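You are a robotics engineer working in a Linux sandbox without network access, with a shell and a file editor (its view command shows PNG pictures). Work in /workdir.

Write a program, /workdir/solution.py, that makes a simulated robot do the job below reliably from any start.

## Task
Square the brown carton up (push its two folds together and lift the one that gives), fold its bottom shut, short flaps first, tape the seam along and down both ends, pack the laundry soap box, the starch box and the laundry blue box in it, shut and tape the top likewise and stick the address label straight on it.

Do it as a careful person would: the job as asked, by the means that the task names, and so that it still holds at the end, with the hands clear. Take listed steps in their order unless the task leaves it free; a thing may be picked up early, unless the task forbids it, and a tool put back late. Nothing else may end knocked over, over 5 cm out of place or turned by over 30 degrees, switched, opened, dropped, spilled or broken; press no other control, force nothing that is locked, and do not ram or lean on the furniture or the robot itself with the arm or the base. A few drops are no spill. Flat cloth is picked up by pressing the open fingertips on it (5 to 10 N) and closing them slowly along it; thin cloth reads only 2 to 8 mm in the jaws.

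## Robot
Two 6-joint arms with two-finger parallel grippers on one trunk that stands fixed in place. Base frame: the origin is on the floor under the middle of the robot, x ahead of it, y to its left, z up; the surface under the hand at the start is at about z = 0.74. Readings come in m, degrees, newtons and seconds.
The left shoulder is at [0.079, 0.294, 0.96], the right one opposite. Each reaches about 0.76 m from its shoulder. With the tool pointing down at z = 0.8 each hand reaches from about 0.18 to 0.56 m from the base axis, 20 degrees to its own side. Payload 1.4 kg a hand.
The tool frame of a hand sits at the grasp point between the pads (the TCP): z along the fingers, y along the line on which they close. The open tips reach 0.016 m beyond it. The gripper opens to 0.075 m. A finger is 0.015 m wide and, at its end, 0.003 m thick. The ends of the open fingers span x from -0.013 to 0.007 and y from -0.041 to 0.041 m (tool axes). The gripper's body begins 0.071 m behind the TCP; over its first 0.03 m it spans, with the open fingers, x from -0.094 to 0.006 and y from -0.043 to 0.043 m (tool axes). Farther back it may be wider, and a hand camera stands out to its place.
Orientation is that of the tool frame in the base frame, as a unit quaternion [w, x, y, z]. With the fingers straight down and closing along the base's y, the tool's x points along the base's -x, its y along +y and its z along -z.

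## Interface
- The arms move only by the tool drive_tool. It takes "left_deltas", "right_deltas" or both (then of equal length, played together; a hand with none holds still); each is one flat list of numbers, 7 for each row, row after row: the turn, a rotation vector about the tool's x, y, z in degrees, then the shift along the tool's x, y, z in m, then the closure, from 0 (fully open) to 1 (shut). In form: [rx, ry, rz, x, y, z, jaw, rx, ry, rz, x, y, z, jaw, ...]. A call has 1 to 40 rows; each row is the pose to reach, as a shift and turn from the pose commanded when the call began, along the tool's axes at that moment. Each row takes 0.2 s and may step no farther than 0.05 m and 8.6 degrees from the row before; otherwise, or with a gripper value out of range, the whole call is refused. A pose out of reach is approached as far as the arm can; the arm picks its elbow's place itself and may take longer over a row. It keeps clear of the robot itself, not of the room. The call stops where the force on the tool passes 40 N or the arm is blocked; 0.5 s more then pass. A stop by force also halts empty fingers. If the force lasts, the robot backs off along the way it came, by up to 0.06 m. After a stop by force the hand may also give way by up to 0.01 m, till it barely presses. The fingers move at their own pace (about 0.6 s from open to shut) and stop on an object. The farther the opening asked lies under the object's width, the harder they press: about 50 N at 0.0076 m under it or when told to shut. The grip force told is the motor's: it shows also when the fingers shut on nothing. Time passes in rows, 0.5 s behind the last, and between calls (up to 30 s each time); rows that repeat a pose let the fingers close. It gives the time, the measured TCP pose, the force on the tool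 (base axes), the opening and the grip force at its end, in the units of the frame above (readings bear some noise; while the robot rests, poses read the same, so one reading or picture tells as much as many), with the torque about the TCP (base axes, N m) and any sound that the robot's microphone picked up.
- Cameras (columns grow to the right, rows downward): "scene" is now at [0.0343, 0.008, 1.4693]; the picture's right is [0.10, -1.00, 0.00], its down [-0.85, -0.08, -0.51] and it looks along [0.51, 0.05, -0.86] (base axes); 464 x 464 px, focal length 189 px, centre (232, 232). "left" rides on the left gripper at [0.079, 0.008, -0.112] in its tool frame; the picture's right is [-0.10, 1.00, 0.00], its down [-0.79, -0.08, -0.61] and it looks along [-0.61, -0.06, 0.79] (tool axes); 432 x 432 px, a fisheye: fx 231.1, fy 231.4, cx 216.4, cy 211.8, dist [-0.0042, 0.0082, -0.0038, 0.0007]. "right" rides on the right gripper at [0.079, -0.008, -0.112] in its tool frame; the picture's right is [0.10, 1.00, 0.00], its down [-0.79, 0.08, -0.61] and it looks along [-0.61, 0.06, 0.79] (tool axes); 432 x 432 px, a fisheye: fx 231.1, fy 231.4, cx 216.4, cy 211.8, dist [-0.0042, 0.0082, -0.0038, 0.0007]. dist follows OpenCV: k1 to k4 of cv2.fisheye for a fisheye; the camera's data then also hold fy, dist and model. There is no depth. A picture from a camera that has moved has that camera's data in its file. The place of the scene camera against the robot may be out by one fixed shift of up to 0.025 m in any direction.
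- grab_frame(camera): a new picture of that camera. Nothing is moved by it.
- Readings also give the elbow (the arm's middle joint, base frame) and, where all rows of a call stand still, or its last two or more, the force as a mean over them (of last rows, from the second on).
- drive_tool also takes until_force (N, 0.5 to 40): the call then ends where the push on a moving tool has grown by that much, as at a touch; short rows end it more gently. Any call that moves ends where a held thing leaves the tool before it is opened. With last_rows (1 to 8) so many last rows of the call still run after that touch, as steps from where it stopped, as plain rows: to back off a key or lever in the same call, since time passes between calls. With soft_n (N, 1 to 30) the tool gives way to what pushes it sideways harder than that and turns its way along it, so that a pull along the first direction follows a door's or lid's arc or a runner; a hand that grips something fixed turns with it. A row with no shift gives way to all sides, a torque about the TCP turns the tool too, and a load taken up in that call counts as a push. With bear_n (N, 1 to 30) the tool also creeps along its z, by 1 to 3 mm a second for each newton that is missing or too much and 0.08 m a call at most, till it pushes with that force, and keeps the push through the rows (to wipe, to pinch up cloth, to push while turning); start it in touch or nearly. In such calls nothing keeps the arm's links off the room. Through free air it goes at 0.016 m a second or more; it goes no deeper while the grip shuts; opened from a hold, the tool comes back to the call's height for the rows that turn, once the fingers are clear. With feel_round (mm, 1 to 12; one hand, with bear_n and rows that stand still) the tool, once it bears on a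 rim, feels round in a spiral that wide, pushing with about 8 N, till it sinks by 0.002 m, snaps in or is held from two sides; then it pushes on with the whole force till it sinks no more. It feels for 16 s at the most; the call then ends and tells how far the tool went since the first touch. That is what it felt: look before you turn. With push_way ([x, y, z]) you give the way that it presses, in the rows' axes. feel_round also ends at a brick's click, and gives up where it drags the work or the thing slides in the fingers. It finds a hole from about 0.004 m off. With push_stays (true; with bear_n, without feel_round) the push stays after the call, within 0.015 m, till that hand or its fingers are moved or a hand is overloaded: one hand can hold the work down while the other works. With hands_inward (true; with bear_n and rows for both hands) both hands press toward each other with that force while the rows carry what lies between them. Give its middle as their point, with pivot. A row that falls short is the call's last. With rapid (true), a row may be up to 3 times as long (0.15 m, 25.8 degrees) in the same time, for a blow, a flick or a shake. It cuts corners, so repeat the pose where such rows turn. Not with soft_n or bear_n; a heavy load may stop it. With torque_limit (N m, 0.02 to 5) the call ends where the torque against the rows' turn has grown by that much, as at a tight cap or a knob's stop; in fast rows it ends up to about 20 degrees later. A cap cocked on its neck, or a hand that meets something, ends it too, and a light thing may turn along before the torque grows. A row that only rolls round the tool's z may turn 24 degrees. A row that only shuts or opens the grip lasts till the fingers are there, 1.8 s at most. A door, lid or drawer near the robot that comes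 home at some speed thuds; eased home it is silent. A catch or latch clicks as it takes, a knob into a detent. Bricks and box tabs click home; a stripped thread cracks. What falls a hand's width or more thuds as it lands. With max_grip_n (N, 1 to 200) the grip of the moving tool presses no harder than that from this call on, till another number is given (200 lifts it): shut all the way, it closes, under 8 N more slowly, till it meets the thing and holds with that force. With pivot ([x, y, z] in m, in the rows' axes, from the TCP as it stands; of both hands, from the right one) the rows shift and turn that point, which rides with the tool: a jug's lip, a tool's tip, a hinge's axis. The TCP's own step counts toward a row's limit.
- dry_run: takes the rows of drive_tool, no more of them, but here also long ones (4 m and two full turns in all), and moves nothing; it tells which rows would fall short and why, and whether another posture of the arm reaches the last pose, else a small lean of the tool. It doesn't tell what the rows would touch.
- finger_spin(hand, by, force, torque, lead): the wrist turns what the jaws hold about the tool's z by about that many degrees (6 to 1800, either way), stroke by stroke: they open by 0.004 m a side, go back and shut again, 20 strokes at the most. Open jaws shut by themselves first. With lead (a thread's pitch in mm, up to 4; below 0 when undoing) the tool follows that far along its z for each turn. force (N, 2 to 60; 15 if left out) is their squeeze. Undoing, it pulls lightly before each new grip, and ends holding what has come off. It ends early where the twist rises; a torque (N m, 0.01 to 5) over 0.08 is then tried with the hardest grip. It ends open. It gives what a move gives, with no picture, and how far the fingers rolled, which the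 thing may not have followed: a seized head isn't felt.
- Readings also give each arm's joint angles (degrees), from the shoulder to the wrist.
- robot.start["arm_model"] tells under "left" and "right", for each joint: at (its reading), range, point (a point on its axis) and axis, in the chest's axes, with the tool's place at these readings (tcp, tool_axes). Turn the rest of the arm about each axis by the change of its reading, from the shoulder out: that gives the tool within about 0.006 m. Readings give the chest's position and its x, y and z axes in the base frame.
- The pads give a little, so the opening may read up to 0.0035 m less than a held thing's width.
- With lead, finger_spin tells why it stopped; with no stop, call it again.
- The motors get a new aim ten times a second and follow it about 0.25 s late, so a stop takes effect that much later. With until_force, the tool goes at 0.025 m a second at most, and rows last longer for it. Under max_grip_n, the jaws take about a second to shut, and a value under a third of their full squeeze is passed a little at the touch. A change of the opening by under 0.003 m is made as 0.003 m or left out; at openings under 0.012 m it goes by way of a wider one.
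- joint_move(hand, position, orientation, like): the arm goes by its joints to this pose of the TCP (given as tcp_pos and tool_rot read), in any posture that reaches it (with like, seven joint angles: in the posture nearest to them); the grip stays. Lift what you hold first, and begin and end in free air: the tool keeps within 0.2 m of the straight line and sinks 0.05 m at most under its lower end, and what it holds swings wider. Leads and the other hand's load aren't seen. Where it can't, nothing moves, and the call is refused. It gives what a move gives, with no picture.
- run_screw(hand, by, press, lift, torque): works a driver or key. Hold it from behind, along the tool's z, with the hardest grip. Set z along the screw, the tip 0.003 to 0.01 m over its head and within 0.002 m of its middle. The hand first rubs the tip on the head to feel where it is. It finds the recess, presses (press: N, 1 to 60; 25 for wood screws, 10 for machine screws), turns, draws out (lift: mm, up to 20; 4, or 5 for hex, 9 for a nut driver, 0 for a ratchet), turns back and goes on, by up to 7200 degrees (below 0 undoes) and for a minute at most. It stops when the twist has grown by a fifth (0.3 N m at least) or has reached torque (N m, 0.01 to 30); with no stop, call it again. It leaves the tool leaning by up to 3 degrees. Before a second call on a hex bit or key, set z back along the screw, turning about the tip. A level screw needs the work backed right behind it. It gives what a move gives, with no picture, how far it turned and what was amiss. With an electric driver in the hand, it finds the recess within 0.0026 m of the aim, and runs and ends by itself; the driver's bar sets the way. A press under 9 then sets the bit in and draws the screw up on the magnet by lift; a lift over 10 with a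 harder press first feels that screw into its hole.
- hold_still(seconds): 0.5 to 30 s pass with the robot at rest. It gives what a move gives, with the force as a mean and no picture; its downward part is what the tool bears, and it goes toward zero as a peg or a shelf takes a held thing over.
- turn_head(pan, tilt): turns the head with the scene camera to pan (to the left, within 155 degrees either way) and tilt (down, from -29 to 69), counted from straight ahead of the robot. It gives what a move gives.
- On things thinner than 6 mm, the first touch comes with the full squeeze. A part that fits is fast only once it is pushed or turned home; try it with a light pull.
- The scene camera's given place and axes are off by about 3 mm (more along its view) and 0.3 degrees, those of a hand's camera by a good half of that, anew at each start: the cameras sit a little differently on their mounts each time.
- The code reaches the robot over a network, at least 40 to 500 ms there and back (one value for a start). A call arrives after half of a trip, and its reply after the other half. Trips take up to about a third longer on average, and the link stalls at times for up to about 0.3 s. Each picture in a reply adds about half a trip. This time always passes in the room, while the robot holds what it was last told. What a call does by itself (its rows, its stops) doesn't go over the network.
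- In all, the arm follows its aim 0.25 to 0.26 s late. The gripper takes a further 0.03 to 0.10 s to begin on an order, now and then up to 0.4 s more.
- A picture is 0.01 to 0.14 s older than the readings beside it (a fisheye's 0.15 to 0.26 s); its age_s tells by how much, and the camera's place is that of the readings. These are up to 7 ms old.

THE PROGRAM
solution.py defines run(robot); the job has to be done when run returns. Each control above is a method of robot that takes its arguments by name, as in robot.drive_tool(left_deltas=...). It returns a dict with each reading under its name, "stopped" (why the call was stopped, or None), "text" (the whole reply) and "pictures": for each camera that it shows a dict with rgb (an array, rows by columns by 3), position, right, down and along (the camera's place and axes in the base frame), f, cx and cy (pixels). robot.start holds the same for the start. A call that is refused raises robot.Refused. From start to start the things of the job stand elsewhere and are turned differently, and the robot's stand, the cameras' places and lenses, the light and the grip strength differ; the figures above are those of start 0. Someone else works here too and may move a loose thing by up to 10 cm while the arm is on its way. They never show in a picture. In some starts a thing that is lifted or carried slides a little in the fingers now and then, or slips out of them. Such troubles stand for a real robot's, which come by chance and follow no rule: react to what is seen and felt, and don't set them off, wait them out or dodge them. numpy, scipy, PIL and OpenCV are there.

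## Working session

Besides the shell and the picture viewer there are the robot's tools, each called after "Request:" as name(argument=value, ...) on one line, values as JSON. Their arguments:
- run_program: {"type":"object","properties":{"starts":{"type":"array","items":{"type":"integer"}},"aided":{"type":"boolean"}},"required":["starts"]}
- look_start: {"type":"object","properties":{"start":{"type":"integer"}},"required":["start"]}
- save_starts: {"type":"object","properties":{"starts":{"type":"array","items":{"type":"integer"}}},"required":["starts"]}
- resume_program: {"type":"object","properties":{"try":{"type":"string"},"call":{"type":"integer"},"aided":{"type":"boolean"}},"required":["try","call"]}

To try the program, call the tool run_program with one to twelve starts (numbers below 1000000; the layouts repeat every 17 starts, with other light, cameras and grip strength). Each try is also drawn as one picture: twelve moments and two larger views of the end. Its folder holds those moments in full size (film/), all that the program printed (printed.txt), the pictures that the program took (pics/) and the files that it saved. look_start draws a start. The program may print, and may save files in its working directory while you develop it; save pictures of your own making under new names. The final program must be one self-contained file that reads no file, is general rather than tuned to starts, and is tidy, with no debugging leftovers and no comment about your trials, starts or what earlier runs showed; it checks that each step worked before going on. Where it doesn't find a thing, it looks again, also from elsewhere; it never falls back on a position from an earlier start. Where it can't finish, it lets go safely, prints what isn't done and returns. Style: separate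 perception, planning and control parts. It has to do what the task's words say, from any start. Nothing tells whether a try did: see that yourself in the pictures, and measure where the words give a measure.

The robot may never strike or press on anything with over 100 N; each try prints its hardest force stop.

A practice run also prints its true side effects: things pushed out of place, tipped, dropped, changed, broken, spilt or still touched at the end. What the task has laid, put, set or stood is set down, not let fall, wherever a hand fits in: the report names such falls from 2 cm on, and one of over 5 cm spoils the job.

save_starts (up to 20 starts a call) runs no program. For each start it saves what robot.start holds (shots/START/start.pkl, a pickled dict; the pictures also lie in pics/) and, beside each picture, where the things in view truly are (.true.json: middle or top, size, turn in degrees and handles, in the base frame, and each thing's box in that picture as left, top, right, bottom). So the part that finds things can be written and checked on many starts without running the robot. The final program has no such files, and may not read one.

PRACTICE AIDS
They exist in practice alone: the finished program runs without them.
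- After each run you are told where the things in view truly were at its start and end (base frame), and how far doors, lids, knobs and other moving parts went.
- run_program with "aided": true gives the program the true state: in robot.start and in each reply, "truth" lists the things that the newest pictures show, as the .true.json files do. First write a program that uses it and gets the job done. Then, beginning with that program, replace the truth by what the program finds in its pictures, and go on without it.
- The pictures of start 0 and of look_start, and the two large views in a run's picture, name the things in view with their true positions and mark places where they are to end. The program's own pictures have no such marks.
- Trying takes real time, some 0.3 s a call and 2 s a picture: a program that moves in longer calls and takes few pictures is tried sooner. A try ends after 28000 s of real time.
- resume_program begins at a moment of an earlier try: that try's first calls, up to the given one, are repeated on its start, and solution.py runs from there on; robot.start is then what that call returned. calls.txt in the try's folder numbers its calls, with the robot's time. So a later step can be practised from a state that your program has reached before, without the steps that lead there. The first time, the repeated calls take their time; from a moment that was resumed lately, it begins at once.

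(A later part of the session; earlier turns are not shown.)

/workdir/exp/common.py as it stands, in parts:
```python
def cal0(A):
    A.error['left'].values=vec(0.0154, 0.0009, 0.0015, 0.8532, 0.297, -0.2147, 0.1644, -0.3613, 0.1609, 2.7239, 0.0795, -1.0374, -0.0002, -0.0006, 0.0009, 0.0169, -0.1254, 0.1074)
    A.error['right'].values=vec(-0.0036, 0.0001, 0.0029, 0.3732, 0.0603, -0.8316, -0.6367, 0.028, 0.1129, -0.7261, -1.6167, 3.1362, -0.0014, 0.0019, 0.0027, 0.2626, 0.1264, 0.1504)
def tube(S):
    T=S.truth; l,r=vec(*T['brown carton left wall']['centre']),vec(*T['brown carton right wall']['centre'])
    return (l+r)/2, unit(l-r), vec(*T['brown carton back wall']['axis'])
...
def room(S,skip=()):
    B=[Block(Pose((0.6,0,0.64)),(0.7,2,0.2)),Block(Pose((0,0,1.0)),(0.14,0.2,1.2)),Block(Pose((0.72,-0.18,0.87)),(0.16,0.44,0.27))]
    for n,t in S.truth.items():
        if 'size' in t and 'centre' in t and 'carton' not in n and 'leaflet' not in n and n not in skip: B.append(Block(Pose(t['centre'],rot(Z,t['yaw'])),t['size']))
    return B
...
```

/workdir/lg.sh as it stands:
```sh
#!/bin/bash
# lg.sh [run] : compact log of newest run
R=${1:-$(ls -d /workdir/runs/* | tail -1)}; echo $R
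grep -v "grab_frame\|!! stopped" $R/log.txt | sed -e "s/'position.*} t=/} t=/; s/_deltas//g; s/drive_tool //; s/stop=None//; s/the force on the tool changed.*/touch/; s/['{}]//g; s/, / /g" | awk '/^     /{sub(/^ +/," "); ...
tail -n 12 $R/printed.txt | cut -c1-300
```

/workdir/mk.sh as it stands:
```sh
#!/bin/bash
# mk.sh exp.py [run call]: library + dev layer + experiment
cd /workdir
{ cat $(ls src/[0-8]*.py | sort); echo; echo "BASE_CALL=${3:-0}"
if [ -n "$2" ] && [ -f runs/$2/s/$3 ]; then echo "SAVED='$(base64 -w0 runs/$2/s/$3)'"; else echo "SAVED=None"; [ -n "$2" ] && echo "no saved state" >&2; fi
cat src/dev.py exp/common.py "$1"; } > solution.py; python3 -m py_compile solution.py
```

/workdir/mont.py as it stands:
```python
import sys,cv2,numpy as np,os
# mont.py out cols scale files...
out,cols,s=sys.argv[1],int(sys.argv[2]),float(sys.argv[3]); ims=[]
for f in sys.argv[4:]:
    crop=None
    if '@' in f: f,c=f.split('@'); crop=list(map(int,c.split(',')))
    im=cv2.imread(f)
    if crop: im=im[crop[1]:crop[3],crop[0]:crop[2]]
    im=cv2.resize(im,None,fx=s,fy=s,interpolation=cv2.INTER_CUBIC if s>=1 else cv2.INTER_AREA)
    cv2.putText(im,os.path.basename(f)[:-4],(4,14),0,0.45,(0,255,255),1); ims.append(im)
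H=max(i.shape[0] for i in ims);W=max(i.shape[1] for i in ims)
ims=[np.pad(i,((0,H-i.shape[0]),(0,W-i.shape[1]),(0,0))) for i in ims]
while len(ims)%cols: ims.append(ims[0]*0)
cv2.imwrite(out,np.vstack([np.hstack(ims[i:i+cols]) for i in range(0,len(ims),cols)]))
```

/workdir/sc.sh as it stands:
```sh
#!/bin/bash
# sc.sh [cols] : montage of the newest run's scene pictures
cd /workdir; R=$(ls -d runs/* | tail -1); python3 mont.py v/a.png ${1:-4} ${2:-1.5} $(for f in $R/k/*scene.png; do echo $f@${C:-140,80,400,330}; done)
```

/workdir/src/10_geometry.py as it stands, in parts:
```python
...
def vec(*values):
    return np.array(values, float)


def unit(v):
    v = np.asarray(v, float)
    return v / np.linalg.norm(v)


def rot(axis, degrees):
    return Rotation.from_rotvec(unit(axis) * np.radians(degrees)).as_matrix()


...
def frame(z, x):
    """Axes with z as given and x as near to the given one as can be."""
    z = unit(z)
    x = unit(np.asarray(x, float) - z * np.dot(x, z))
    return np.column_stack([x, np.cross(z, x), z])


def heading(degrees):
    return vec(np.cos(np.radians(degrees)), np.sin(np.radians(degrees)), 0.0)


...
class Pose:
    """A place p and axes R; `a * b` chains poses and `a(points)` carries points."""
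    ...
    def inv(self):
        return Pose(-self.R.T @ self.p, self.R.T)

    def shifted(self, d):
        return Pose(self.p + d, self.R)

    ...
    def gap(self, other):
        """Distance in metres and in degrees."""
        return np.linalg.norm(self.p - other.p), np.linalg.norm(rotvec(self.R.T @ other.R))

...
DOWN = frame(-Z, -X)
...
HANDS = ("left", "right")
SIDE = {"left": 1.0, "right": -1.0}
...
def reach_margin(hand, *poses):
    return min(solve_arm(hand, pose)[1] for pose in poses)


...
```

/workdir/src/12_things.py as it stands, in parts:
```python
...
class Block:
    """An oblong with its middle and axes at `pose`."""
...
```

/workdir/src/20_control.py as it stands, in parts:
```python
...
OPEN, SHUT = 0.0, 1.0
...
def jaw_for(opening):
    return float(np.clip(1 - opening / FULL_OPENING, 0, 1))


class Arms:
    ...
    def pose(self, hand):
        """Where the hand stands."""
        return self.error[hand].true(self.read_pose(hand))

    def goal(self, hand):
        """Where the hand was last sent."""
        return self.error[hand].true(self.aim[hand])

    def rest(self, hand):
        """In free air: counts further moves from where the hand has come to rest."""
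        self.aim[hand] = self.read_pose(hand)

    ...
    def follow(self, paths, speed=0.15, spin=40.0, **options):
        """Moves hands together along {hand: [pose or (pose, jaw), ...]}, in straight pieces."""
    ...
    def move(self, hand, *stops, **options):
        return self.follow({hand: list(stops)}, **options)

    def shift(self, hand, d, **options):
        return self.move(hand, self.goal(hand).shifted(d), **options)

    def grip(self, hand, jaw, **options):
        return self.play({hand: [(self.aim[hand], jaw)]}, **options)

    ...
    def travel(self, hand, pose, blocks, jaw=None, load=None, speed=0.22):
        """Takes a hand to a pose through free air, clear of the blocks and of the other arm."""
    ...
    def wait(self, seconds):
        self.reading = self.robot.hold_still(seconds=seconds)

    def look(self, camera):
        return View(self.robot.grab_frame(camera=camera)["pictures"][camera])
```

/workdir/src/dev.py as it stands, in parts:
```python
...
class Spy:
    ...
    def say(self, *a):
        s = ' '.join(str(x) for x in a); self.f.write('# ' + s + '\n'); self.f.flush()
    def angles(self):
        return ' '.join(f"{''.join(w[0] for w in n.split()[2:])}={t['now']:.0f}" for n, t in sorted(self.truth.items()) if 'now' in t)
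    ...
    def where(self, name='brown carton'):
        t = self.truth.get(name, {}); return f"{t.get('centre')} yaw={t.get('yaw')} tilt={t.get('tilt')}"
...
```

View /workdir/v/a.png

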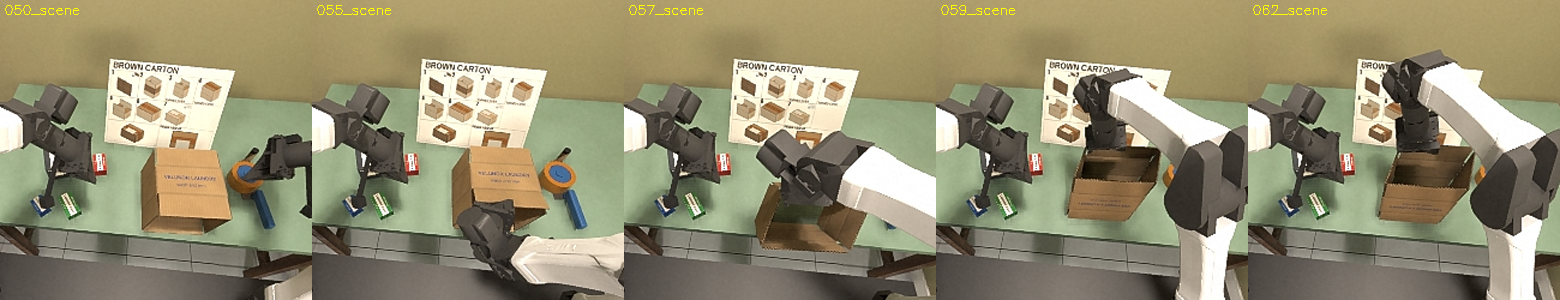

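```bash
cd /workdir; cat >> exp/common.py <<'EOF'
def short_pose(h,c,u,ang,rho=0.05,off=0):
    s=SIDE[h]; a=np.radians(ang); n=s*u*np.cos(a)+Z*np.sin(a)
    tip=c+s*0.102*u+rho*(-s*u*np.sin(a)+Z*np.cos(a))+(0.002+off)*n
    tilt=np.radians(np.interp(ang,[0,60,135],[42,35,25]))
    R=frame(-s*u*np.sin(tilt)-Z*np.cos(tilt),s*u)
    corner=vec(np.interp(ang,[60,100],[-0.013,0.007]) if ang<100 else 0.007,0,0.016)
    return Pose(tip-R@corner,R)
EOF
cat > exp/e13.py <<'EOF'
def main(S,A,K):
    cal0(A); A.look('scene')
    c=vec(0.405,-0.16,0.903); u=Y; jaw=jaw_for(0.04)
    B=room(S)+[Block(Pose((0.405,-0.16,0.86)),(0.15,0.25,0.24))]
    for h in HANDS: S.say(h,[int(reach_margin(h,short_pose(h,c,u,a))) for a in (-30,0,45,90,135)])
    A.shift('right',vec(-0.03,0,0.03))
    for h in ('right','left'): A.travel(h,short_pose(h,c,u,0,off=0.03),B,jaw); A.rest(h); A.look(h)
    def go(*angs,**k): A.follow({h:[short_pose(h,c,u,a,**k) for a in angs] for h in HANDS},speed=0.05); S.say(angs,S.angles())
    go(0,15,30); go(45,60); go(75,90); A.look('scene'); go(75,60,45,30,15); A.look('scene')
    go(30,45,60,75,90,105); go(120); go(135); go(145); A.look('scene'); A.look('right'); go(120,105,90,75,60,45); A.look('scene'); A.wait(5); S.say(S.angles(),tube(S))
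EOF
./mk.sh exp/e13.py 017_start0 62
```

```text
(no output)
```

Request:
resume_program(try="017_start0", call=62, aided=true)

```text
start 0: the program ran to its end; ended at 115 s after 21 calls; force stops 0; side effects: order carton back bottom is still touched; picture: runs/018_start0/film.png
truly, at the start (base frame, m): brown carton middle [0.445, -0.088, 0.742], turned -88.0 degrees; laundry soap box middle [0.358, 0.17, 0.755], turned -145.0 degrees; brown carton inside top [0.403, -0.09, 0.813], turned -88.0 degrees; starch box middle [0.535, 0.088, 0.758], turned -168.0 degrees; laundry blue box middle [0.346, 0.267, 0.757], turned 44.0 degrees; address label middle [0.499, 0.217, 0.815], turned -71.0 degrees; brown carton left bottom flap middle [0.364, -0.061, 0.748], turned to 0.0 degrees (shut 90.0, open 0.0); label feeder middle [0.523, 0.225, 0.777], turned -71.0 degrees; brown carton front bottom flap middle [0.361, -0.092, 0.742], turned to 0.0 degrees (shut 90.0, open 0.0); brown carton left wall middle [0.444, -0.058, 0.748], turned to 2.0 degrees (shut 90.0, open 0.0); brown carton back bottom flap middle [0.366, -0.231, 0.751], turned to 0.0 degrees (shut 90.0, open 0.0); brown carton back wall middle [0.45, -0.228, 0.751], turned to 178.0 degrees (shut 90.0, open 0.0); brown carton left top flap middle [0.524, -0.055, 0.748], turned to 0.0 degrees (shut 90.0, open 0.0); brown carton front top flap middle [0.529, -0.085, 0.742], turned to 0.0 degrees (shut 90.0, open 0.0); brown carton back top flap middle [0.534, -0.225, 0.751], turned to 0.0 degrees (shut 90.0, open 0.0)
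truly, at the end (base frame, m): brown carton middle [0.327, -0.18, 0.859], turned 0.0 degrees; laundry soap box middle [0.358, 0.17, 0.755], turned -145.0 degrees; brown carton inside top [0.327, -0.111, 0.904], turned 0.0 degrees; starch box middle [0.535, 0.088, 0.758], turned -168.0 degrees; laundry blue box middle [0.346, 0.267, 0.757], turned 44.0 degrees; address label middle [0.499, 0.217, 0.815], turned -71.0 degrees; brown carton back bottom flap middle [0.432, -0.089, 0.947], turned to 2.4 degrees (shut 90.0, open 0.0); brown carton back wall middle [0.432, -0.084, 0.863], turned to 138.2 degrees (shut 90.0, open 0.0); brown carton right bottom flap middle [0.481, -0.138, 0.941], turned to -1.2 degrees (shut 90.0, open 0.0); brown carton front bottom flap middle [0.327, -0.183, 0.943], turned to 1.4 degrees (shut 90.0, open 0.0); brown carton right wall middle [0.481, -0.134, 0.861], turned to 41.8 degrees (shut 90.0, open 0.0); brown carton left bottom flap middle [0.278, -0.133, 0.941], turned to -1.3 degrees (shut 90.0, open 0.0); brown carton left wall middle [0.278, -0.13, 0.861], turned to 41.8 degrees (shut 90.0, open 0.0); brown carton back top flap middle [0.432, -0.079, 0.78], turned to -1.3 degrees (shut 90.0, open 0.0); brown carton right top flap middle [0.481, -0.13, 0.781], turned to -0.3 degrees (shut 90.0, open 0.0); brown carton front top flap middle [0.327, -0.177, 0.775], turned to -0.5 degrees (shut 90.0, open 0.0)
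truly, parts that move: brown carton left bottom flap turns from 90 (shut) to 0 (open) degrees: 0 at the start, -2.1 to 4.6 on the way, -1.3 at the end; brown carton front bottom flap turns from 90 (shut) to 0 (open) degrees: 0 at the start, -2.8 to 3 on the way, 1.4 at the end; brown carton left wall turns from 90 (shut) to 0 (open) degrees: 2 at the start, 2 to 78.4 on the way, 41.8 at the end; brown carton back bottom flap turns from 90 (shut) to 0 (open) degrees: 0 at the start, -18.2 to 14.1 on the way, 2.4 at the end; brown carton back wall turns from 90 (shut) to 0 (open) degrees: 178 at the start, 101.6 to 178 on the way, 138.2 at the end; brown carton left top flap turns from 90 (shut) to 0 (open) degrees: 0 at the start, 0 to 0 on the way, 0 at the end; brown carton front top flap turns from 90 (shut) to 0 (open) degrees: 0 at the start, -7.2 to 0.8 on the way, -0.5 at the end; brown carton back top flap turns from 90 (shut) to 0 (open) degrees: 0 at the start, -5.4 to 9.9 on the way, -1.3 at the end
```

```bash
cd /workdir; ./lg.sh; ./sc.sh 5 1.2
```

```text
/workdir/runs/018_start0

# left [45 44 38 27 25]
# right [6 8 18 27 33]
64 right: 2 t=82.0  R p=[0.4681 -0.1605 1.0017] F=[-0.9 -1.5 -0.9] o=0.0504 !! right hand out of reach approached as far as the arm can: row 1 (row 1: joint 4 at its end (1 is at the shoulder); short by 0.022 m and 0.0 degrees)
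65 right: 14 t=85.8  R p=[0.4075 -0.3101 0.9531] F=[-2.0 1.1 -1.3] o=0.0413
67 left: 11 t=89.1  L p=[0.4012 -0.0108 0.9627] F=[-3.3 2.4 -0.8] o=0.0399
69 left: 7 right: 7 t=91.6  L p=[0.399 -0.0661 0.9602] F=[-2.0 3.0 -1.1] o=0.0399 R p=[0.4094 -0.2578 0.9487] F=[3.2 -1.0 0.4] o=0.0413
# (0 15 30) bbf=1 btf=-0 bw=120 fbf=0 ftf=1 lbf=2 ltf=0 lw=60 rbf=2 rtf=-0 rw=60
70 left: 4 right: 4 t=93.2  L p=[0.3973 -0.0857 0.9454] F=[0.1 2.0 1.6] o=0.0399 R p=[0.4113 -0.2402 0.9333] F=[2.1 -2.6 0.9] o=0.0413
# (45 60) bbf=-1 btf=-0 bw=138 fbf=-2 ftf=0 lbf=5 ltf=0 lw=42 rbf=4 rtf=-0 rw=42
71 left: 4 right: 4 t=94.8  L p=[0.3961 -0.1084 0.9305] F=[-2.5 3.6 1.3] o=0.0403 R p=[0.4131 -0.2185 0.9199] F=[0.4 -1.8 2.1] o=0.0413
# (75 90) bbf=-2 btf=-0 bw=158 fbf=-3 ftf=-0 lbf=4 ltf=0 lw=22 rbf=4 rtf=-0 rw=22
73 left: 10 right: 10 t=98.0  L p=[0.3989 -0.0541 0.9613] F=[3.3 -2.3 0.9] o=0.0399 R p=[0.4092 -0.2704 0.9525] F=[-3.2 0.8 -1.0] o=0.0413
# (75 60 45 30 15) bbf=-0 btf=-0 bw=126 fbf=-1 ftf=-0 lbf=1 ltf=0 lw=54 rbf=2 rtf=-0 rw=54
75 left: 12 right: 12 t=101.6  L p=[0.4017 -0.1133 0.9216] F=[-2.2 4.3 2.2] o=0.0399 R p=[0.4088 -0.2149 0.9099] F=[1.8 -2.9 5.1] o=0.0413
# (30 45 60 75 90 105) bbf=3 btf=-1 bw=160 fbf=2 ftf=-2 lbf=-0 ltf=0 lw=20 rbf=-2 rtf=-0 rw=20
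76 left: 2 right: 2 t=102.9  L p=[0.4042 -0.1161 0.9154] F=[-3.1 6.0 7.3] o=0.0399 R p=[0.4084 -0.2147 0.9019] F=[-1.5 -4.5 9.3] o=0.0413
# (120,) bbf=4 btf=-3 bw=165 fbf=3 ftf=-5 lbf=-2 ltf=0 lw=15 rbf=-3 rtf=-0 rw=15
77 left: 2 right: 2 t=104.0  L p=[0.4062 -0.1109 0.9044] F=[-3.6 5.5 6.6] o=0.0399 R p=[0.4085 -0.2185 0.8914] F=[-3.5 -3.5 9.1] o=0.0413
# (135,) bbf=4 btf=-5 bw=172 fbf=3 ftf=-7 lbf=-2 ltf=0 lw=8 rbf=-3 rtf=-0 rw=8
78 left: 1 right: 1 t=105.0  L p=[0.4073 -0.1085 0.8988] F=[1.8 -1.0 9.3] o=0.0399 R p=[0.4067 -0.2213 0.8865] F=[1.4 -1.0 12.0] o=0.0413
# (145,) bbf=5 btf=-5 bw=172 fbf=3 ftf=-7 lbf=-2 ltf=0 lw=8 rbf=-4 rtf=-0 rw=8
81 left: 13 right: 13 t=109.1  L p=[0.3988 -0.0778 0.9502] F=[0.7 -0.3 -0.7] o=0.0399 R p=[0.4096 -0.2475 0.9424] F=[-0.7 1.5 -0.3] o=0.0413
# (120 105 90 75 60 45) bbf=2 btf=-1 bw=138 fbf=2 ftf=-0 lbf=-1 ltf=0 lw=42 rbf=-1 rtf=-0 rw=42
83 hold_still seconds: 5 t=115.2  L p=[0.3993 -0.0778 0.9508] F=[1.6 -0.5 0.1] o=0.0399 R p=[0.4098 -0.2477 0.9425] F=[-1.5 0.5 0.1] o=0.0413
# bbf=2 btf=-1 bw=138 fbf=1 ftf=-0 lbf=-1 ltf=0 lw=42 rbf=-1 rtf=-0 rw=42 (array([ 0.3795 -0.132   0.861 ]) array([-0.9998  0.0197  0.    ]) array([ 0.   -0.05  1.  ]))
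```

View /workdir/v/a.png

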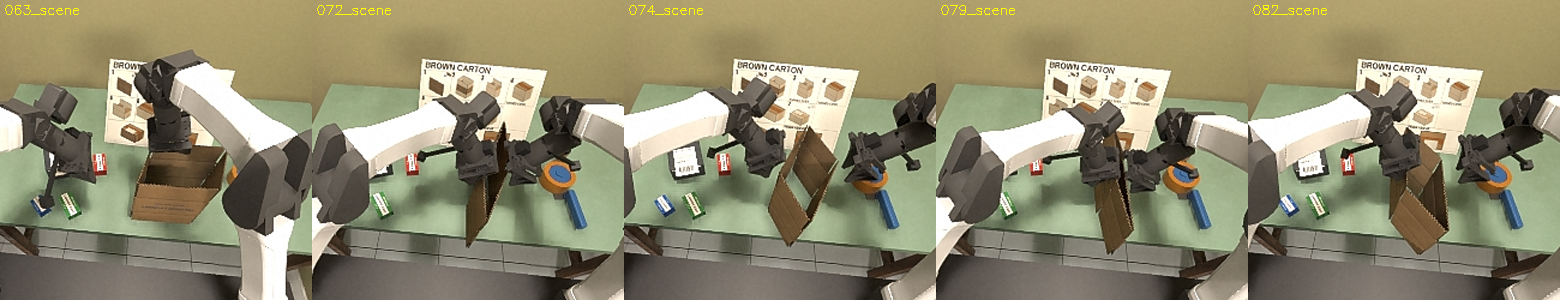

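```bash
cd /workdir; cat >> exp/common.py <<'EOF'
ROLLER=vec(0.141,-0.050,0); 
GRIP=Pose((-0.08,-0.0245,0),frame(-Z,-heading(3)))
def gun_pose(centre,lean,travel=Y):
    # lean: handle leaning toward the travel, degrees
    R=rot(np.cross(Z,travel),lean)@np.column_stack([-Z,-travel,np.cross(Z,travel)])
    return Pose(centre-R@ROLLER,R)*GRIP
def take_gun(S,A,K):
    t=S.truth['blue tape gun']; G=K['gun']=Pose(t['centre'],rot(Z,t['yaw']))*GRIP
    A.travel('right',G.shifted(0.07*Z),room(S),OPEN); A.rest('right'); A.move('right',G,speed=0.06); A.grip('right',SHUT); A.wait(0.5)
    A.shift('right',0.15*Z,speed=0.08); A.wait(0.5); A.look('right'); S.say(S.truth['blue tape gun'])
GUN_BALLS=np.array([[*GRIP.inv()(vec(x,y,0)),r] for x,y,r in ((0.141,-0.05,0.03),(0.09,-0.03,0.035),(0.033,0.009,0.062),(-0.05,-0.025,0.02),(-0.14,-0.028,0.02))])
EOF
cat > exp/e14.py <<'EOF'
def main(S,A,K):
    cal0(A)
    A.travel('right',Pose((0.3,-0.5,1.0),DOWN),room(S)); A.look('right'); A.look('scene')
    take_gun(S,A,K)
    c=vec(0.46,-0.30,0.7525+0.0125)
    for l in (-60,-30,0,30,60): S.say(l,[int(reach_margin('right',gun_pose(c+dy*Y,l))) for dy in (0,0.1,0.2)])
    z=unit(vec(0.3,-0.8,-0.5)); A.travel('left',Pose((0.36,0.02,0.86),frame(z,Z)),room(S))
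    A.travel('right',gun_pose(c+0.04*Z,20),room(S,['blue tape gun']),load=GUN_BALLS); A.wait(1); A.look('scene'); A.look('left'); A.look('right'); S.say(S.truth['blue tape gun'], A.goal('right').p, A.pose('right').p,A.goal('right').gap(A.pose('right')))
    A.shift('right',-0.07*Z,until_force=5); A.wait(0.5); A.look('left'); S.say((A.pose('right')*GRIP.inv())(ROLLER))
    A.shift('right',-0.003*Z)
    for i in range(3): A.shift('right',0.03*Y,speed=0.04); A.wait(0.5); A.look('left'); S.say((A.pose('right')*GRIP.inv())(ROLLER),S.where())
    A.look('scene')
EOF
./mk.sh exp/e14.py
```

```text
(no output)
```

Request:
run_program(starts=[0], aided=true)

```text
start 0: the program crashed; ended at 14 s after 10 calls; force stops 0; side effects: order gun is still touched; picture: runs/019_start0/film.png
truly, at the start (base frame, m): brown carton middle [0.445, -0.088, 0.742], turned -88.0 degrees; laundry soap box middle [0.358, 0.17, 0.755], turned -145.0 degrees; brown carton inside top [0.403, -0.09, 0.813], turned -88.0 degrees; starch box middle [0.535, 0.088, 0.758], turned -168.0 degrees; laundry blue box middle [0.346, 0.267, 0.757], turned 44.0 degrees; address label middle [0.499, 0.217, 0.815], turned -71.0 degrees; brown carton left bottom flap middle [0.364, -0.061, 0.748], turned to 0.0 degrees (shut 90.0, open 0.0); label feeder middle [0.523, 0.225, 0.777], turned -71.0 degrees; brown carton front bottom flap middle [0.361, -0.092, 0.742], turned to 0.0 degrees (shut 90.0, open 0.0); brown carton left wall middle [0.444, -0.058, 0.748], turned to 2.0 degrees (shut 90.0, open 0.0); brown carton back bottom flap middle [0.366, -0.231, 0.751], turned to 0.0 degrees (shut 90.0, open 0.0); brown carton back wall middle [0.45, -0.228, 0.751], turned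 to 178.0 degrees (shut 90.0, open 0.0); brown carton left top flap middle [0.524, -0.055, 0.748], turned to 0.0 degrees (shut 90.0, open 0.0); brown carton front top flap middle [0.529, -0.085, 0.742], turned to 0.0 degrees (shut 90.0, open 0.0); brown carton back top flap middle [0.534, -0.225, 0.751], turned to 0.0 degrees (shut 90.0, open 0.0)
truly, at the end (base frame, m): brown carton middle [0.445, -0.088, 0.742], turned -88.0 degrees; laundry soap box middle [0.358, 0.17, 0.755], turned -145.0 degrees; brown carton inside top [0.403, -0.09, 0.813], turned -88.0 degrees; starch box middle [0.535, 0.088, 0.758], turned -168.0 degrees; laundry blue box middle [0.346, 0.267, 0.757], turned 44.0 degrees; address label middle [0.499, 0.217, 0.815], turned -71.0 degrees; blue tape gun middle [0.485, -0.456, 0.912], turned 8.0 degrees; label feeder middle [0.523, 0.225, 0.777], turned -71.0 degrees; brown carton right bottom flap middle [0.371, -0.261, 0.744], turned to -0.0 degrees (shut 90.0, open 0.0); brown carton right wall middle [0.451, -0.259, 0.744], turned to 2.0 degrees (shut 90.0, open 0.0); brown carton back bottom flap middle [0.366, -0.231, 0.751], turned to 0.0 degrees (shut 90.0, open 0.0); brown carton back wall middle [0.45, -0.228, 0.751], turned to 178.0 degrees (shut 90.0, open 0.0); brown carton right top flap middle [0.531, -0.255, 0.744], turned to -0.0 degrees (shut 90.0, open 0.0); brown carton left bottom flap middle [0.364, -0.061, 0.748], turned to 0.0 degrees (shut 90.0, open 0.0); brown carton back top flap middle [0.534, -0.225, 0.751], turned to 0.0 degrees (shut 90.0, open 0.0); brown carton left wall middle [0.444, -0.058, 0.748], turned to 2.0 degrees (shut 90.0, open 0.0)
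truly, parts that move: brown carton left bottom flap turns from 90 (shut) to 0 (open) degrees: 0 at the start, 0 to 0 on the way, 0 at the end; brown carton front bottom flap turns from 90 (shut) to 0 (open) degrees: 0 at the start, 0 to 0 on the way, 0 at the end; brown carton left wall turns from 90 (shut) to 0 (open) degrees: 2 at the start, 2 to 2 on the way, 2 at the end; brown carton back bottom flap turns from 90 (shut) to 0 (open) degrees: 0 at the start, 0 to 0 on the way, 0 at the end; brown carton back wall turns from 90 (shut) to 0 (open) degrees: 178 at the start, 178 to 178 on the way, 178 at the end; brown carton left top flap turns from 90 (shut) to 0 (open) degrees: 0 at the start, 0 to 0 on the way, 0 at the end; brown carton front top flap turns from 90 (shut) to 0 (open) degrees: 0 at the start, 0 to 0 on the way, 0 at the end; brown carton back top flap turns from 90 (shut) to 0 (open) degrees: 0 at the start, 0 to 0 on the way, 0 at the end
Traceback (most recent call last):
  File "solution.py", line 575, in run
    try: main(S, A, S.keep)
         ~~~~^^^^^^^^^^^^^^
  File "solution.py", line 652, in main
    z=unit(vec(0.3,-0.8,-0.5)); A.travel('left',Pose((0.36,0.02,0.86),frame(z,Z)),room(S))
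                                ~~~~~~~~^^^^^^^^^^^^^^^^^^^^^^^^^^^^^^^^^^^^^^^^^^^^^^^^^^
  File "solution.py", line 421, in travel
    raise StepFailed(f"the {hand} hand finds no clear way")
<run_path>.StepFailed: the left hand finds no clear way
```

```bash
cd /workdir; ./lg.sh; R=$(ls -d runs/* | tail -1); python3 mont.py v/a.png 4 0.9 $(ls $R/k/*.png | tail -n 10)
```

```text
/workdir/runs/019_start0

1 right: 11 t=2.9  R p=[0.3037 -0.4999 1.0037] F=[-3.3 1.8 -2.3] o=0.0749
4 right: 5 t=5.4  R p=[0.4142 -0.4844 0.844] F=[-3.9 1.2 -0.4] o=0.0749
5 right: 6 t=7.4  R p=[0.4158 -0.4842 0.7722] F=[-1.6 0.5 2.2] o=0.0749
6 right: 1 t=8.8  R p=[0.4152 -0.4829 0.7702] F=[-2.1 -0.9 -0.5] o=0.0217
7 hold_still seconds: 0.5 t=10.0  L p=[0.3469 0.1897 0.9557] F=[-0.7 -0.5 0.4] o=0.0749 R p=[0.4153 -0.4829 0.7701] F=[-2.4 0.0 0.7] o=0.0217
8 right: 10 t=12.8  R p=[0.4117 -0.4827 0.9167] F=[-0.9 0.3 -5.6] o=0.0217
9 hold_still seconds: 0.5 t=14.0  L p=[0.3469 0.1897 0.9557] F=[0.6 -0.1 -0.4] o=0.0749 R p=[0.4118 -0.4827 0.9168] F=[-0.4 0.2 -5.4] o=0.0217
# name: blue tape gun centre: [0.485 -0.456 0.912] size: [0.307 0.125 0.058] yaw: 8.0 tilt: 1 foot_top_z: [0.879 0.945] handles: [[0.395 -0.486 0.915]]
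# -60 [-25 -37 -39]
# -30 [-35 -35 -35]
# 0 [-59 -59 -59]
# 30 [-29 -29 -29]
# 60 [-21 -7 1]
  File "<frozen runpy>", line 88, in _run_code
  File "solution.py", line 575, in run
    try: main(S, A, S.keep)
         ~~~~^^^^^^^^^^^^^^
  File "solution.py", line 652, in main
    z=unit(vec(0.3,-0.8,-0.5)); A.travel('left',Pose((0.36,0.02,0.86),frame(z,Z)),room(S))
                                ~~~~~~~~^^^^^^^^^^^^^^^^^^^^^^^^^^^^^^^^^^^^^^^^^^^^^^^^^^
  File "solution.py", line 421, in travel
    raise StepFailed(f"the {hand} hand finds no clear way")
<run_path>.StepFailed: the left hand finds no clear way
```

View /workdir/v/a.png

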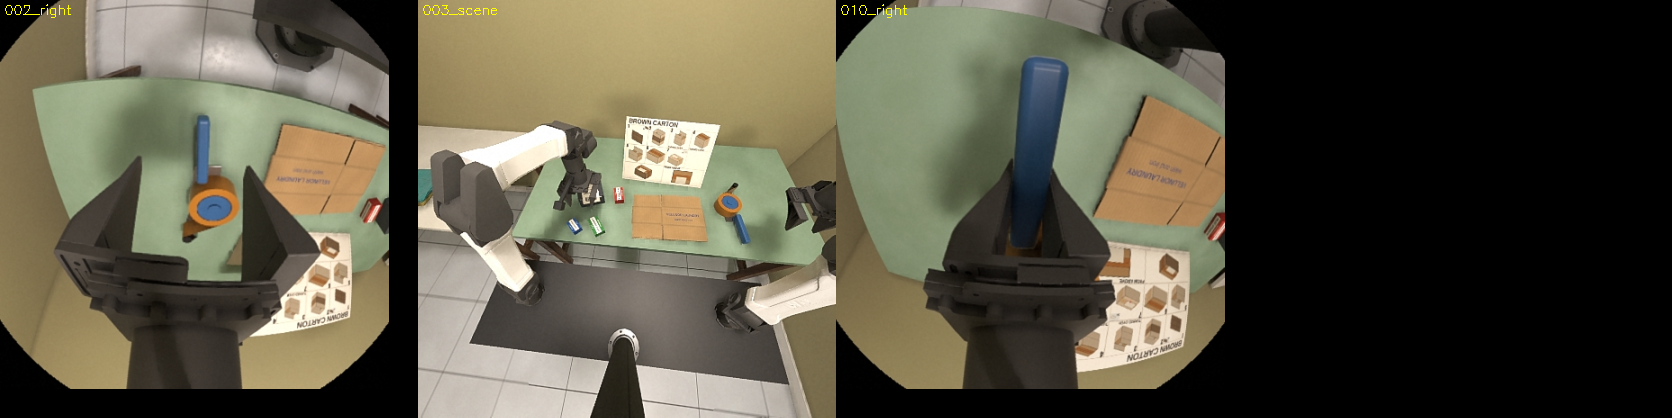

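```bash
cd /workdir && ls && wc -l src/*.py exp/*.py && cat src/10_geometry.py src/12_things.py src/15_view.py
```

```text
__pycache__
armerr.pkl
chk.py
exp
kin_fit.py
lay.py
lg.sh
lib.py
mk.sh
mont.py
pics
runs
sc.sh
shots
solution.py
src
start0
t1.py
t2.py
t3.py
t4.py
t5.py
t6.py
t_kin.py
up.py
v
  205 src/10_geometry.py
   61 src/12_things.py
   44 src/15_view.py
  126 src/20_control.py
   75 src/30_planning.py
   62 src/dev.py
   69 exp/common.py
   34 exp/e1.py
    9 exp/e10.py
   14 exp/e11.py
    4 exp/e12.py
   10 exp/e13.py
   12 exp/e14.py
   28 exp/e2.py
   34 exp/e3.py
   22 exp/e4.py
   14 exp/e5.py
   12 exp/e6.py
   14 exp/e7.py
   19 exp/e8.py
   11 exp/e9.py
  879 total
import cv2
import numpy as np
from scipy.optimize import least_squares
from scipy.spatial.distance import cdist
from scipy.spatial.transform import Rotation


# ============================================================================
# Geometry
# ============================================================================

X, Y, Z = np.eye(3)


def vec(*values):
    return np.array(values, float)


def unit(v):
    v = np.asarray(v, float)
    return v / np.linalg.norm(v)


def rot(axis, degrees):
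    return Rotation.from_rotvec(unit(axis) * np.radians(degrees)).as_matrix()


def rotvec(R):
    """Rotation vector of R, in degrees."""
    return np.degrees(Rotation.from_matrix(R).as_rotvec())


def from_rotvec(degrees):
    return Rotation.from_rotvec(np.radians(degrees)).as_matrix()


def frame(z, x):
    """Axes with z as given and x as near to the given one as can be."""
    z = unit(z)
    x = unit(np.asarray(x, float) - z * np.dot(x, z))
    return np.column_stack([x, np.cross(z, x), z])


def heading(degrees):
    return vec(np.cos(np.radians(degrees)), np.sin(np.radians(degrees)), 0.0)


def yaw_of(v):
    return float(np.degrees(np.arctan2(v[1], v[0])))


def wrap(degrees, period=360.0):
    return (degrees + period / 2) % period - period / 2


class Pose:
    """A place p and axes R; `a * b` chains poses and `a(points)` carries points."""

    def __init__(self, p=(0, 0, 0), R=None):
        self.p = np.array(p, float)
        self.R = np.eye(3) if R is None else np.array(R, float)

    def __mul__(self, other):
        return Pose(self.p + self.R @ other.p, self.R @ other.R)

    def __call__(self, points):
        return np.asarray(points, float) @ self.R.T + self.p

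    def inv(self):
        return Pose(-self.R.T @ self.p, self.R.T)

    def shifted(self, d):
        return Pose(self.p + d, self.R)

    def turned(self, R, about=None):
        about = self.p if about is None else about
        return Pose(about + R @ (self.p - about), R @ self.R)

    def toward(self, other, t):
        turn = from_rotvec(t * rotvec(self.R.T @ other.R))
        return Pose(self.p + t * (other.p - self.p), self.R @ turn)

    def gap(self, other):
        """Distance in metres and in degrees."""
        return np.linalg.norm(self.p - other.p), np.linalg.norm(rotvec(self.R.T @ other.R))

    def quaternion(self):
        return [float(v) for v in np.roll(Rotation.from_matrix(self.R).as_quat(), 1)]

    @staticmethod
    def from_quaternion(p, q):
        return Pose(p, Rotation.from_quat(np.roll(q, -1)).as_matrix())


DOWN = frame(-Z, -X)


# ============================================================================
# Arm model
# ============================================================================

HANDS = ("left", "right")
SIDE = {"left": 1.0, "right": -1.0}
UPPER_ARM, FOREARM, FOREARM_CRANK, WRIST_LINK = 0.264, 0.2523, 13.76, 0.074
TCP_FROM_WRIST = vec(0.044, 0.0, 0.1663)
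JOINT_LOW = vec(-148, -88, 2, -88, 2, -118)
JOINT_HIGH = vec(173, 118, 175, 88, 178, 118)


def arm_base(hand):
    return vec(0.06, 0.3 * SIDE[hand], 0.96)


def solve_arm(hand, pose):
    """Joint angles for a tool pose and their least distance from a limit (below 0: out of reach)."""
    wrist = pose.p - pose.R @ TCP_FROM_WRIST - arm_base(hand)
    azimuth = yaw_of(wrist)
    out = heading(azimuth)
    across = np.cross(Z, out)
    z = pose.R[:, 2]
    swing = np.degrees(np.arcsin(np.clip(z @ across, -1, 1)))
    pitch = np.arctan2(z @ out, z[2]) % (2 * np.pi)
    if pitch > 1.75 * np.pi:
        pitch -= 2 * np.pi
    r = wrist @ out - 0.02 - WRIST_LINK * np.sin(pitch)
    h = wrist[2] - WRIST_LINK * np.cos(pitch)
    span = np.hypot(r, h)
    cosine = (span ** 2 - UPPER_ARM ** 2 - FOREARM ** 2) / (2 * UPPER_ARM * FOREARM)
    bend = np.arccos(np.clip(cosine, -1, 1))
    shoulder = np.degrees(np.arctan2(r, h) - np.arctan2(FOREARM * np.sin(bend), UPPER_ARM + FOREARM * np.cos(bend)))
    elbow = np.degrees(bend) + FOREARM_CRANK
    x_rest = np.cos(pitch) * out - np.sin(pitch) * Z
    roll = np.degrees(np.arctan2(np.cross(x_rest, pose.R[:, 0]) @ z, x_rest @ pose.R[:, 0]))
    side = SIDE[hand]
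    joints = vec(-side * azimuth, shoulder, elbow, np.degrees(pitch) - shoulder - elbow, 90 + side * swing, -side * roll)
    stretch = 1000 * (UPPER_ARM + FOREARM - 0.004 - span)
    return joints, float(min(np.min(joints - JOINT_LOW), np.min(JOINT_HIGH - joints), stretch))


def arm_links(hand, joints):
    """Shoulder, elbow, wrist pitch joint and wrist centre, and the tool's pose."""
    side = SIDE[hand]
    out = heading(-side * joints[0])
    across = np.cross(Z, out)

    def lean(degrees):
        return np.sin(np.radians(degrees)) * out + np.cos(np.radians(degrees)) * Z

    shoulder = arm_base(hand) + 0.02 * out
    elbow = shoulder + UPPER_ARM * lean(joints[1])
    knuckle = elbow + FOREARM * lean(joints[1] + joints[2] - FOREARM_CRANK)
    pitch = joints[1] + joints[2] + joints[3]
    wrist = knuckle + WRIST_LINK * lean(pitch)
    swing = np.radians(side * (joints[4] - 90))
    z = np.cos(swing) * lean(pitch) + np.sin(swing) * across
    R = rot(z, -side * joints[5]) @ frame(z, lean(pitch + 90))
    return np.array([shoulder, elbow, knuckle, wrist]), Pose(wrist + R @ TCP_FROM_WRIST, R)


def reach_margin(hand, *poses):
    return min(solve_arm(hand, pose)[1] for pose in poses)


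def arm_jacobian(hand, joints):
    """Tool velocity and spin (6 x 6, base axes) for each joint's turning, per radian."""
    side = SIDE[hand]
    (shoulder, elbow, knuckle, wrist), tool = arm_links(hand, joints)
    across = np.cross(Z, heading(-side * joints[0]))
    axes = np.array([-side * Z, across, across, across, side * np.cross(unit(wrist - knuckle), across), -side * tool.R[:, 2]])
    points = np.array([arm_base(hand), shoulder, elbow, knuckle, wrist, wrist])
    return np.vstack([np.cross(axes, tool.p - points).T, axes.T])


JOINT_STIFFNESS = vec(4.2, 4.2, 4.2, 0.24, 0.24, 0.2)   # N m per degree


def pressing(hand, pose, force, at=None):
    """The pose to command so that the soft arm stands at `pose` and exerts `force` at the point `at`."""
    joints = solve_arm(hand, pose)[0]
    lever = 0.016 * pose.R[:, 2] if at is None else at - pose.p
    torques = arm_jacobian(hand, joints).T @ np.r_[force, np.cross(lever, force)]
    return arm_links(hand, joints + torques / JOINT_STIFFNESS)[1]


class ArmError:
    """How a hand truly stands against its reading: shifts of the arm's base, its joints and the tool."""

    SPREAD = vec(*[0.012, 0.005, 0.005], *[0.8] * 3, *[0.7, 0.8, 0.8, 2.2, 1.5, 1.8], *[0.002] * 3, *[0.5] * 3)

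    def __init__(self, hand, values=None):
        self.hand = hand
        self.values = np.zeros(len(self.SPREAD)) if values is None else values

    def true(self, read):
        base_shift, base_turn, joint_shift, tool_shift, tool_turn = np.split(self.values, [3, 6, 12, 15])
        joints = solve_arm(self.hand, read)[0]
        bent = arm_links(self.hand, joints + joint_shift)[1] * arm_links(self.hand, joints)[1].inv() * read
        tool = bent * Pose(tool_shift, from_rotvec(tool_turn))
        return tool.turned(from_rotvec(base_turn), arm_base(self.hand)).shifted(base_shift)

    def read(self, true):
        read = true
        for _ in range(3):
            read = read * self.true(read).inv() * true
        return read


# ============================================================================
# Shapes of the things
# ============================================================================

TABLE_Z = 0.74


class Block:
    """An oblong with its middle and axes at `pose`."""

    def __init__(self, pose, size):
        self.pose = pose
        self.half = np.asarray(size, float) / 2

    def distance(self, points):
        q = np.abs((points - self.pose.p) @ self.pose.R) - self.half
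        return np.linalg.norm(np.maximum(q, 0), axis=-1) + np.minimum(q.max(axis=-1), 0)


LENGTH, WIDTH, HEIGHT = 0.200, 0.140, 0.096   # between the creases
CARD, FLAP = 0.004, 0.072
BOTTOM, TOP = -1, 1
LEFT, BACK, RIGHT, FRONT = range(4)
SHORT_WALLS, LONG_WALLS = (LEFT, RIGHT), (BACK, FRONT)


class Carton:
    """The carton's frame has x to its left wall, y to its back wall and z to its top.

    `square` is the angle by which it is opened (90: square); a flap's angle is 90 when it is shut.
    """

    def __init__(self, pose, square=90.0):
        self.pose = pose
        self.square = square
        self.flaps = {(end, wall): 0.0 for end in (BOTTOM, TOP) for wall in range(4)}

    def wall(self, wall):
        """A wall's middle, with x along it, y to the inside and z to the carton's top; and its length."""
        long_side, short_side = LENGTH * X, WIDTH * heading(180 - self.square)
        along = (short_side, -long_side, -short_side, long_side)[wall]
        middle = (long_side, short_side, -long_side, -short_side)[wall] / 2
        R = frame(Z, along)
        return self.pose * Pose(middle - CARD / 2 * R[:, 1], R), np.linalg.norm(along)

    def hinge(self, end, wall):
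        """A flap's hinge, with x along it, y to the inside and z the way that the open flap stands."""
        pose, _ = self.wall(wall)
        rise = HEIGHT / 2 - (CARD if wall in SHORT_WALLS else 0)
        return pose * Pose(end * rise * Z, np.diag([end, 1, end]))

    def flap(self, end, wall):
        pose = self.hinge(end, wall) * Pose(R=rot(X, -self.flaps[end, wall])) * Pose(FLAP / 2 * Z)
        return Block(pose, (self.wall(wall)[1] - 0.006, CARD, FLAP))

    def blocks(self):
        walls = [Block(pose, (length, CARD, HEIGHT - 2 * CARD * (wall in SHORT_WALLS)))
                 for wall in range(4) for pose, length in [self.wall(wall)]]
        return walls + [self.flap(*key) for key in self.flaps]


# ============================================================================
# Cameras
# ============================================================================

class View:
    """A picture with its camera: projects points and casts rays in the base frame."""

    def __init__(self, picture):
        self.rgb = np.asarray(picture["rgb"], np.uint8)
        axes = np.column_stack([picture["right"], picture["down"], picture["along"]])
        self.pose = Pose(picture["position"], Rotation.from_matrix(axes).as_matrix())
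        self.focal = vec(picture["f"], picture.get("fy", picture["f"]))
        self.centre = vec(picture["cx"], picture["cy"]) - 0.5
        self.dist = np.asarray(picture["dist"], float) if picture.get("model") == "fisheye" else None

    def _bent(self, angle):
        return angle * (1 + sum(k * angle ** (2 * i + 2) for i, k in enumerate(self.dist)))

    def project(self, points):
        q = (np.asarray(points, float) - self.pose.p) @ self.pose.R
        if self.dist is None:
            return q[..., :2] / np.maximum(q[..., 2:], 1e-3) * self.focal + self.centre
        radius = np.maximum(np.linalg.norm(q[..., :2], axis=-1, keepdims=True), 1e-9)
        return q[..., :2] / radius * self._bent(np.arctan2(radius, q[..., 2:])) * self.focal + self.centre

    def rays(self, pixels):
        q = (np.asarray(pixels, float) - self.centre) / self.focal
        radius = np.maximum(np.linalg.norm(q, axis=-1, keepdims=True), 1e-9)
        if self.dist is None:
            angle = np.arctan(radius)
        else:
            angle = radius
            for _ in range(4):
                angle = angle + radius - self._bent(angle)
        return np.concatenate([q / radius * np.sin(angle), np.cos(angle)], axis=-1) @ self.pose.R.T

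    def on_plane(self, pixels, point, normal=Z):
        rays = self.rays(pixels)
        return self.pose.p + rays * (np.dot(point - self.pose.p, normal) / (rays @ normal))[..., None]

    def on_level(self, pixels, z):
        return self.on_plane(pixels, z * Z)
```

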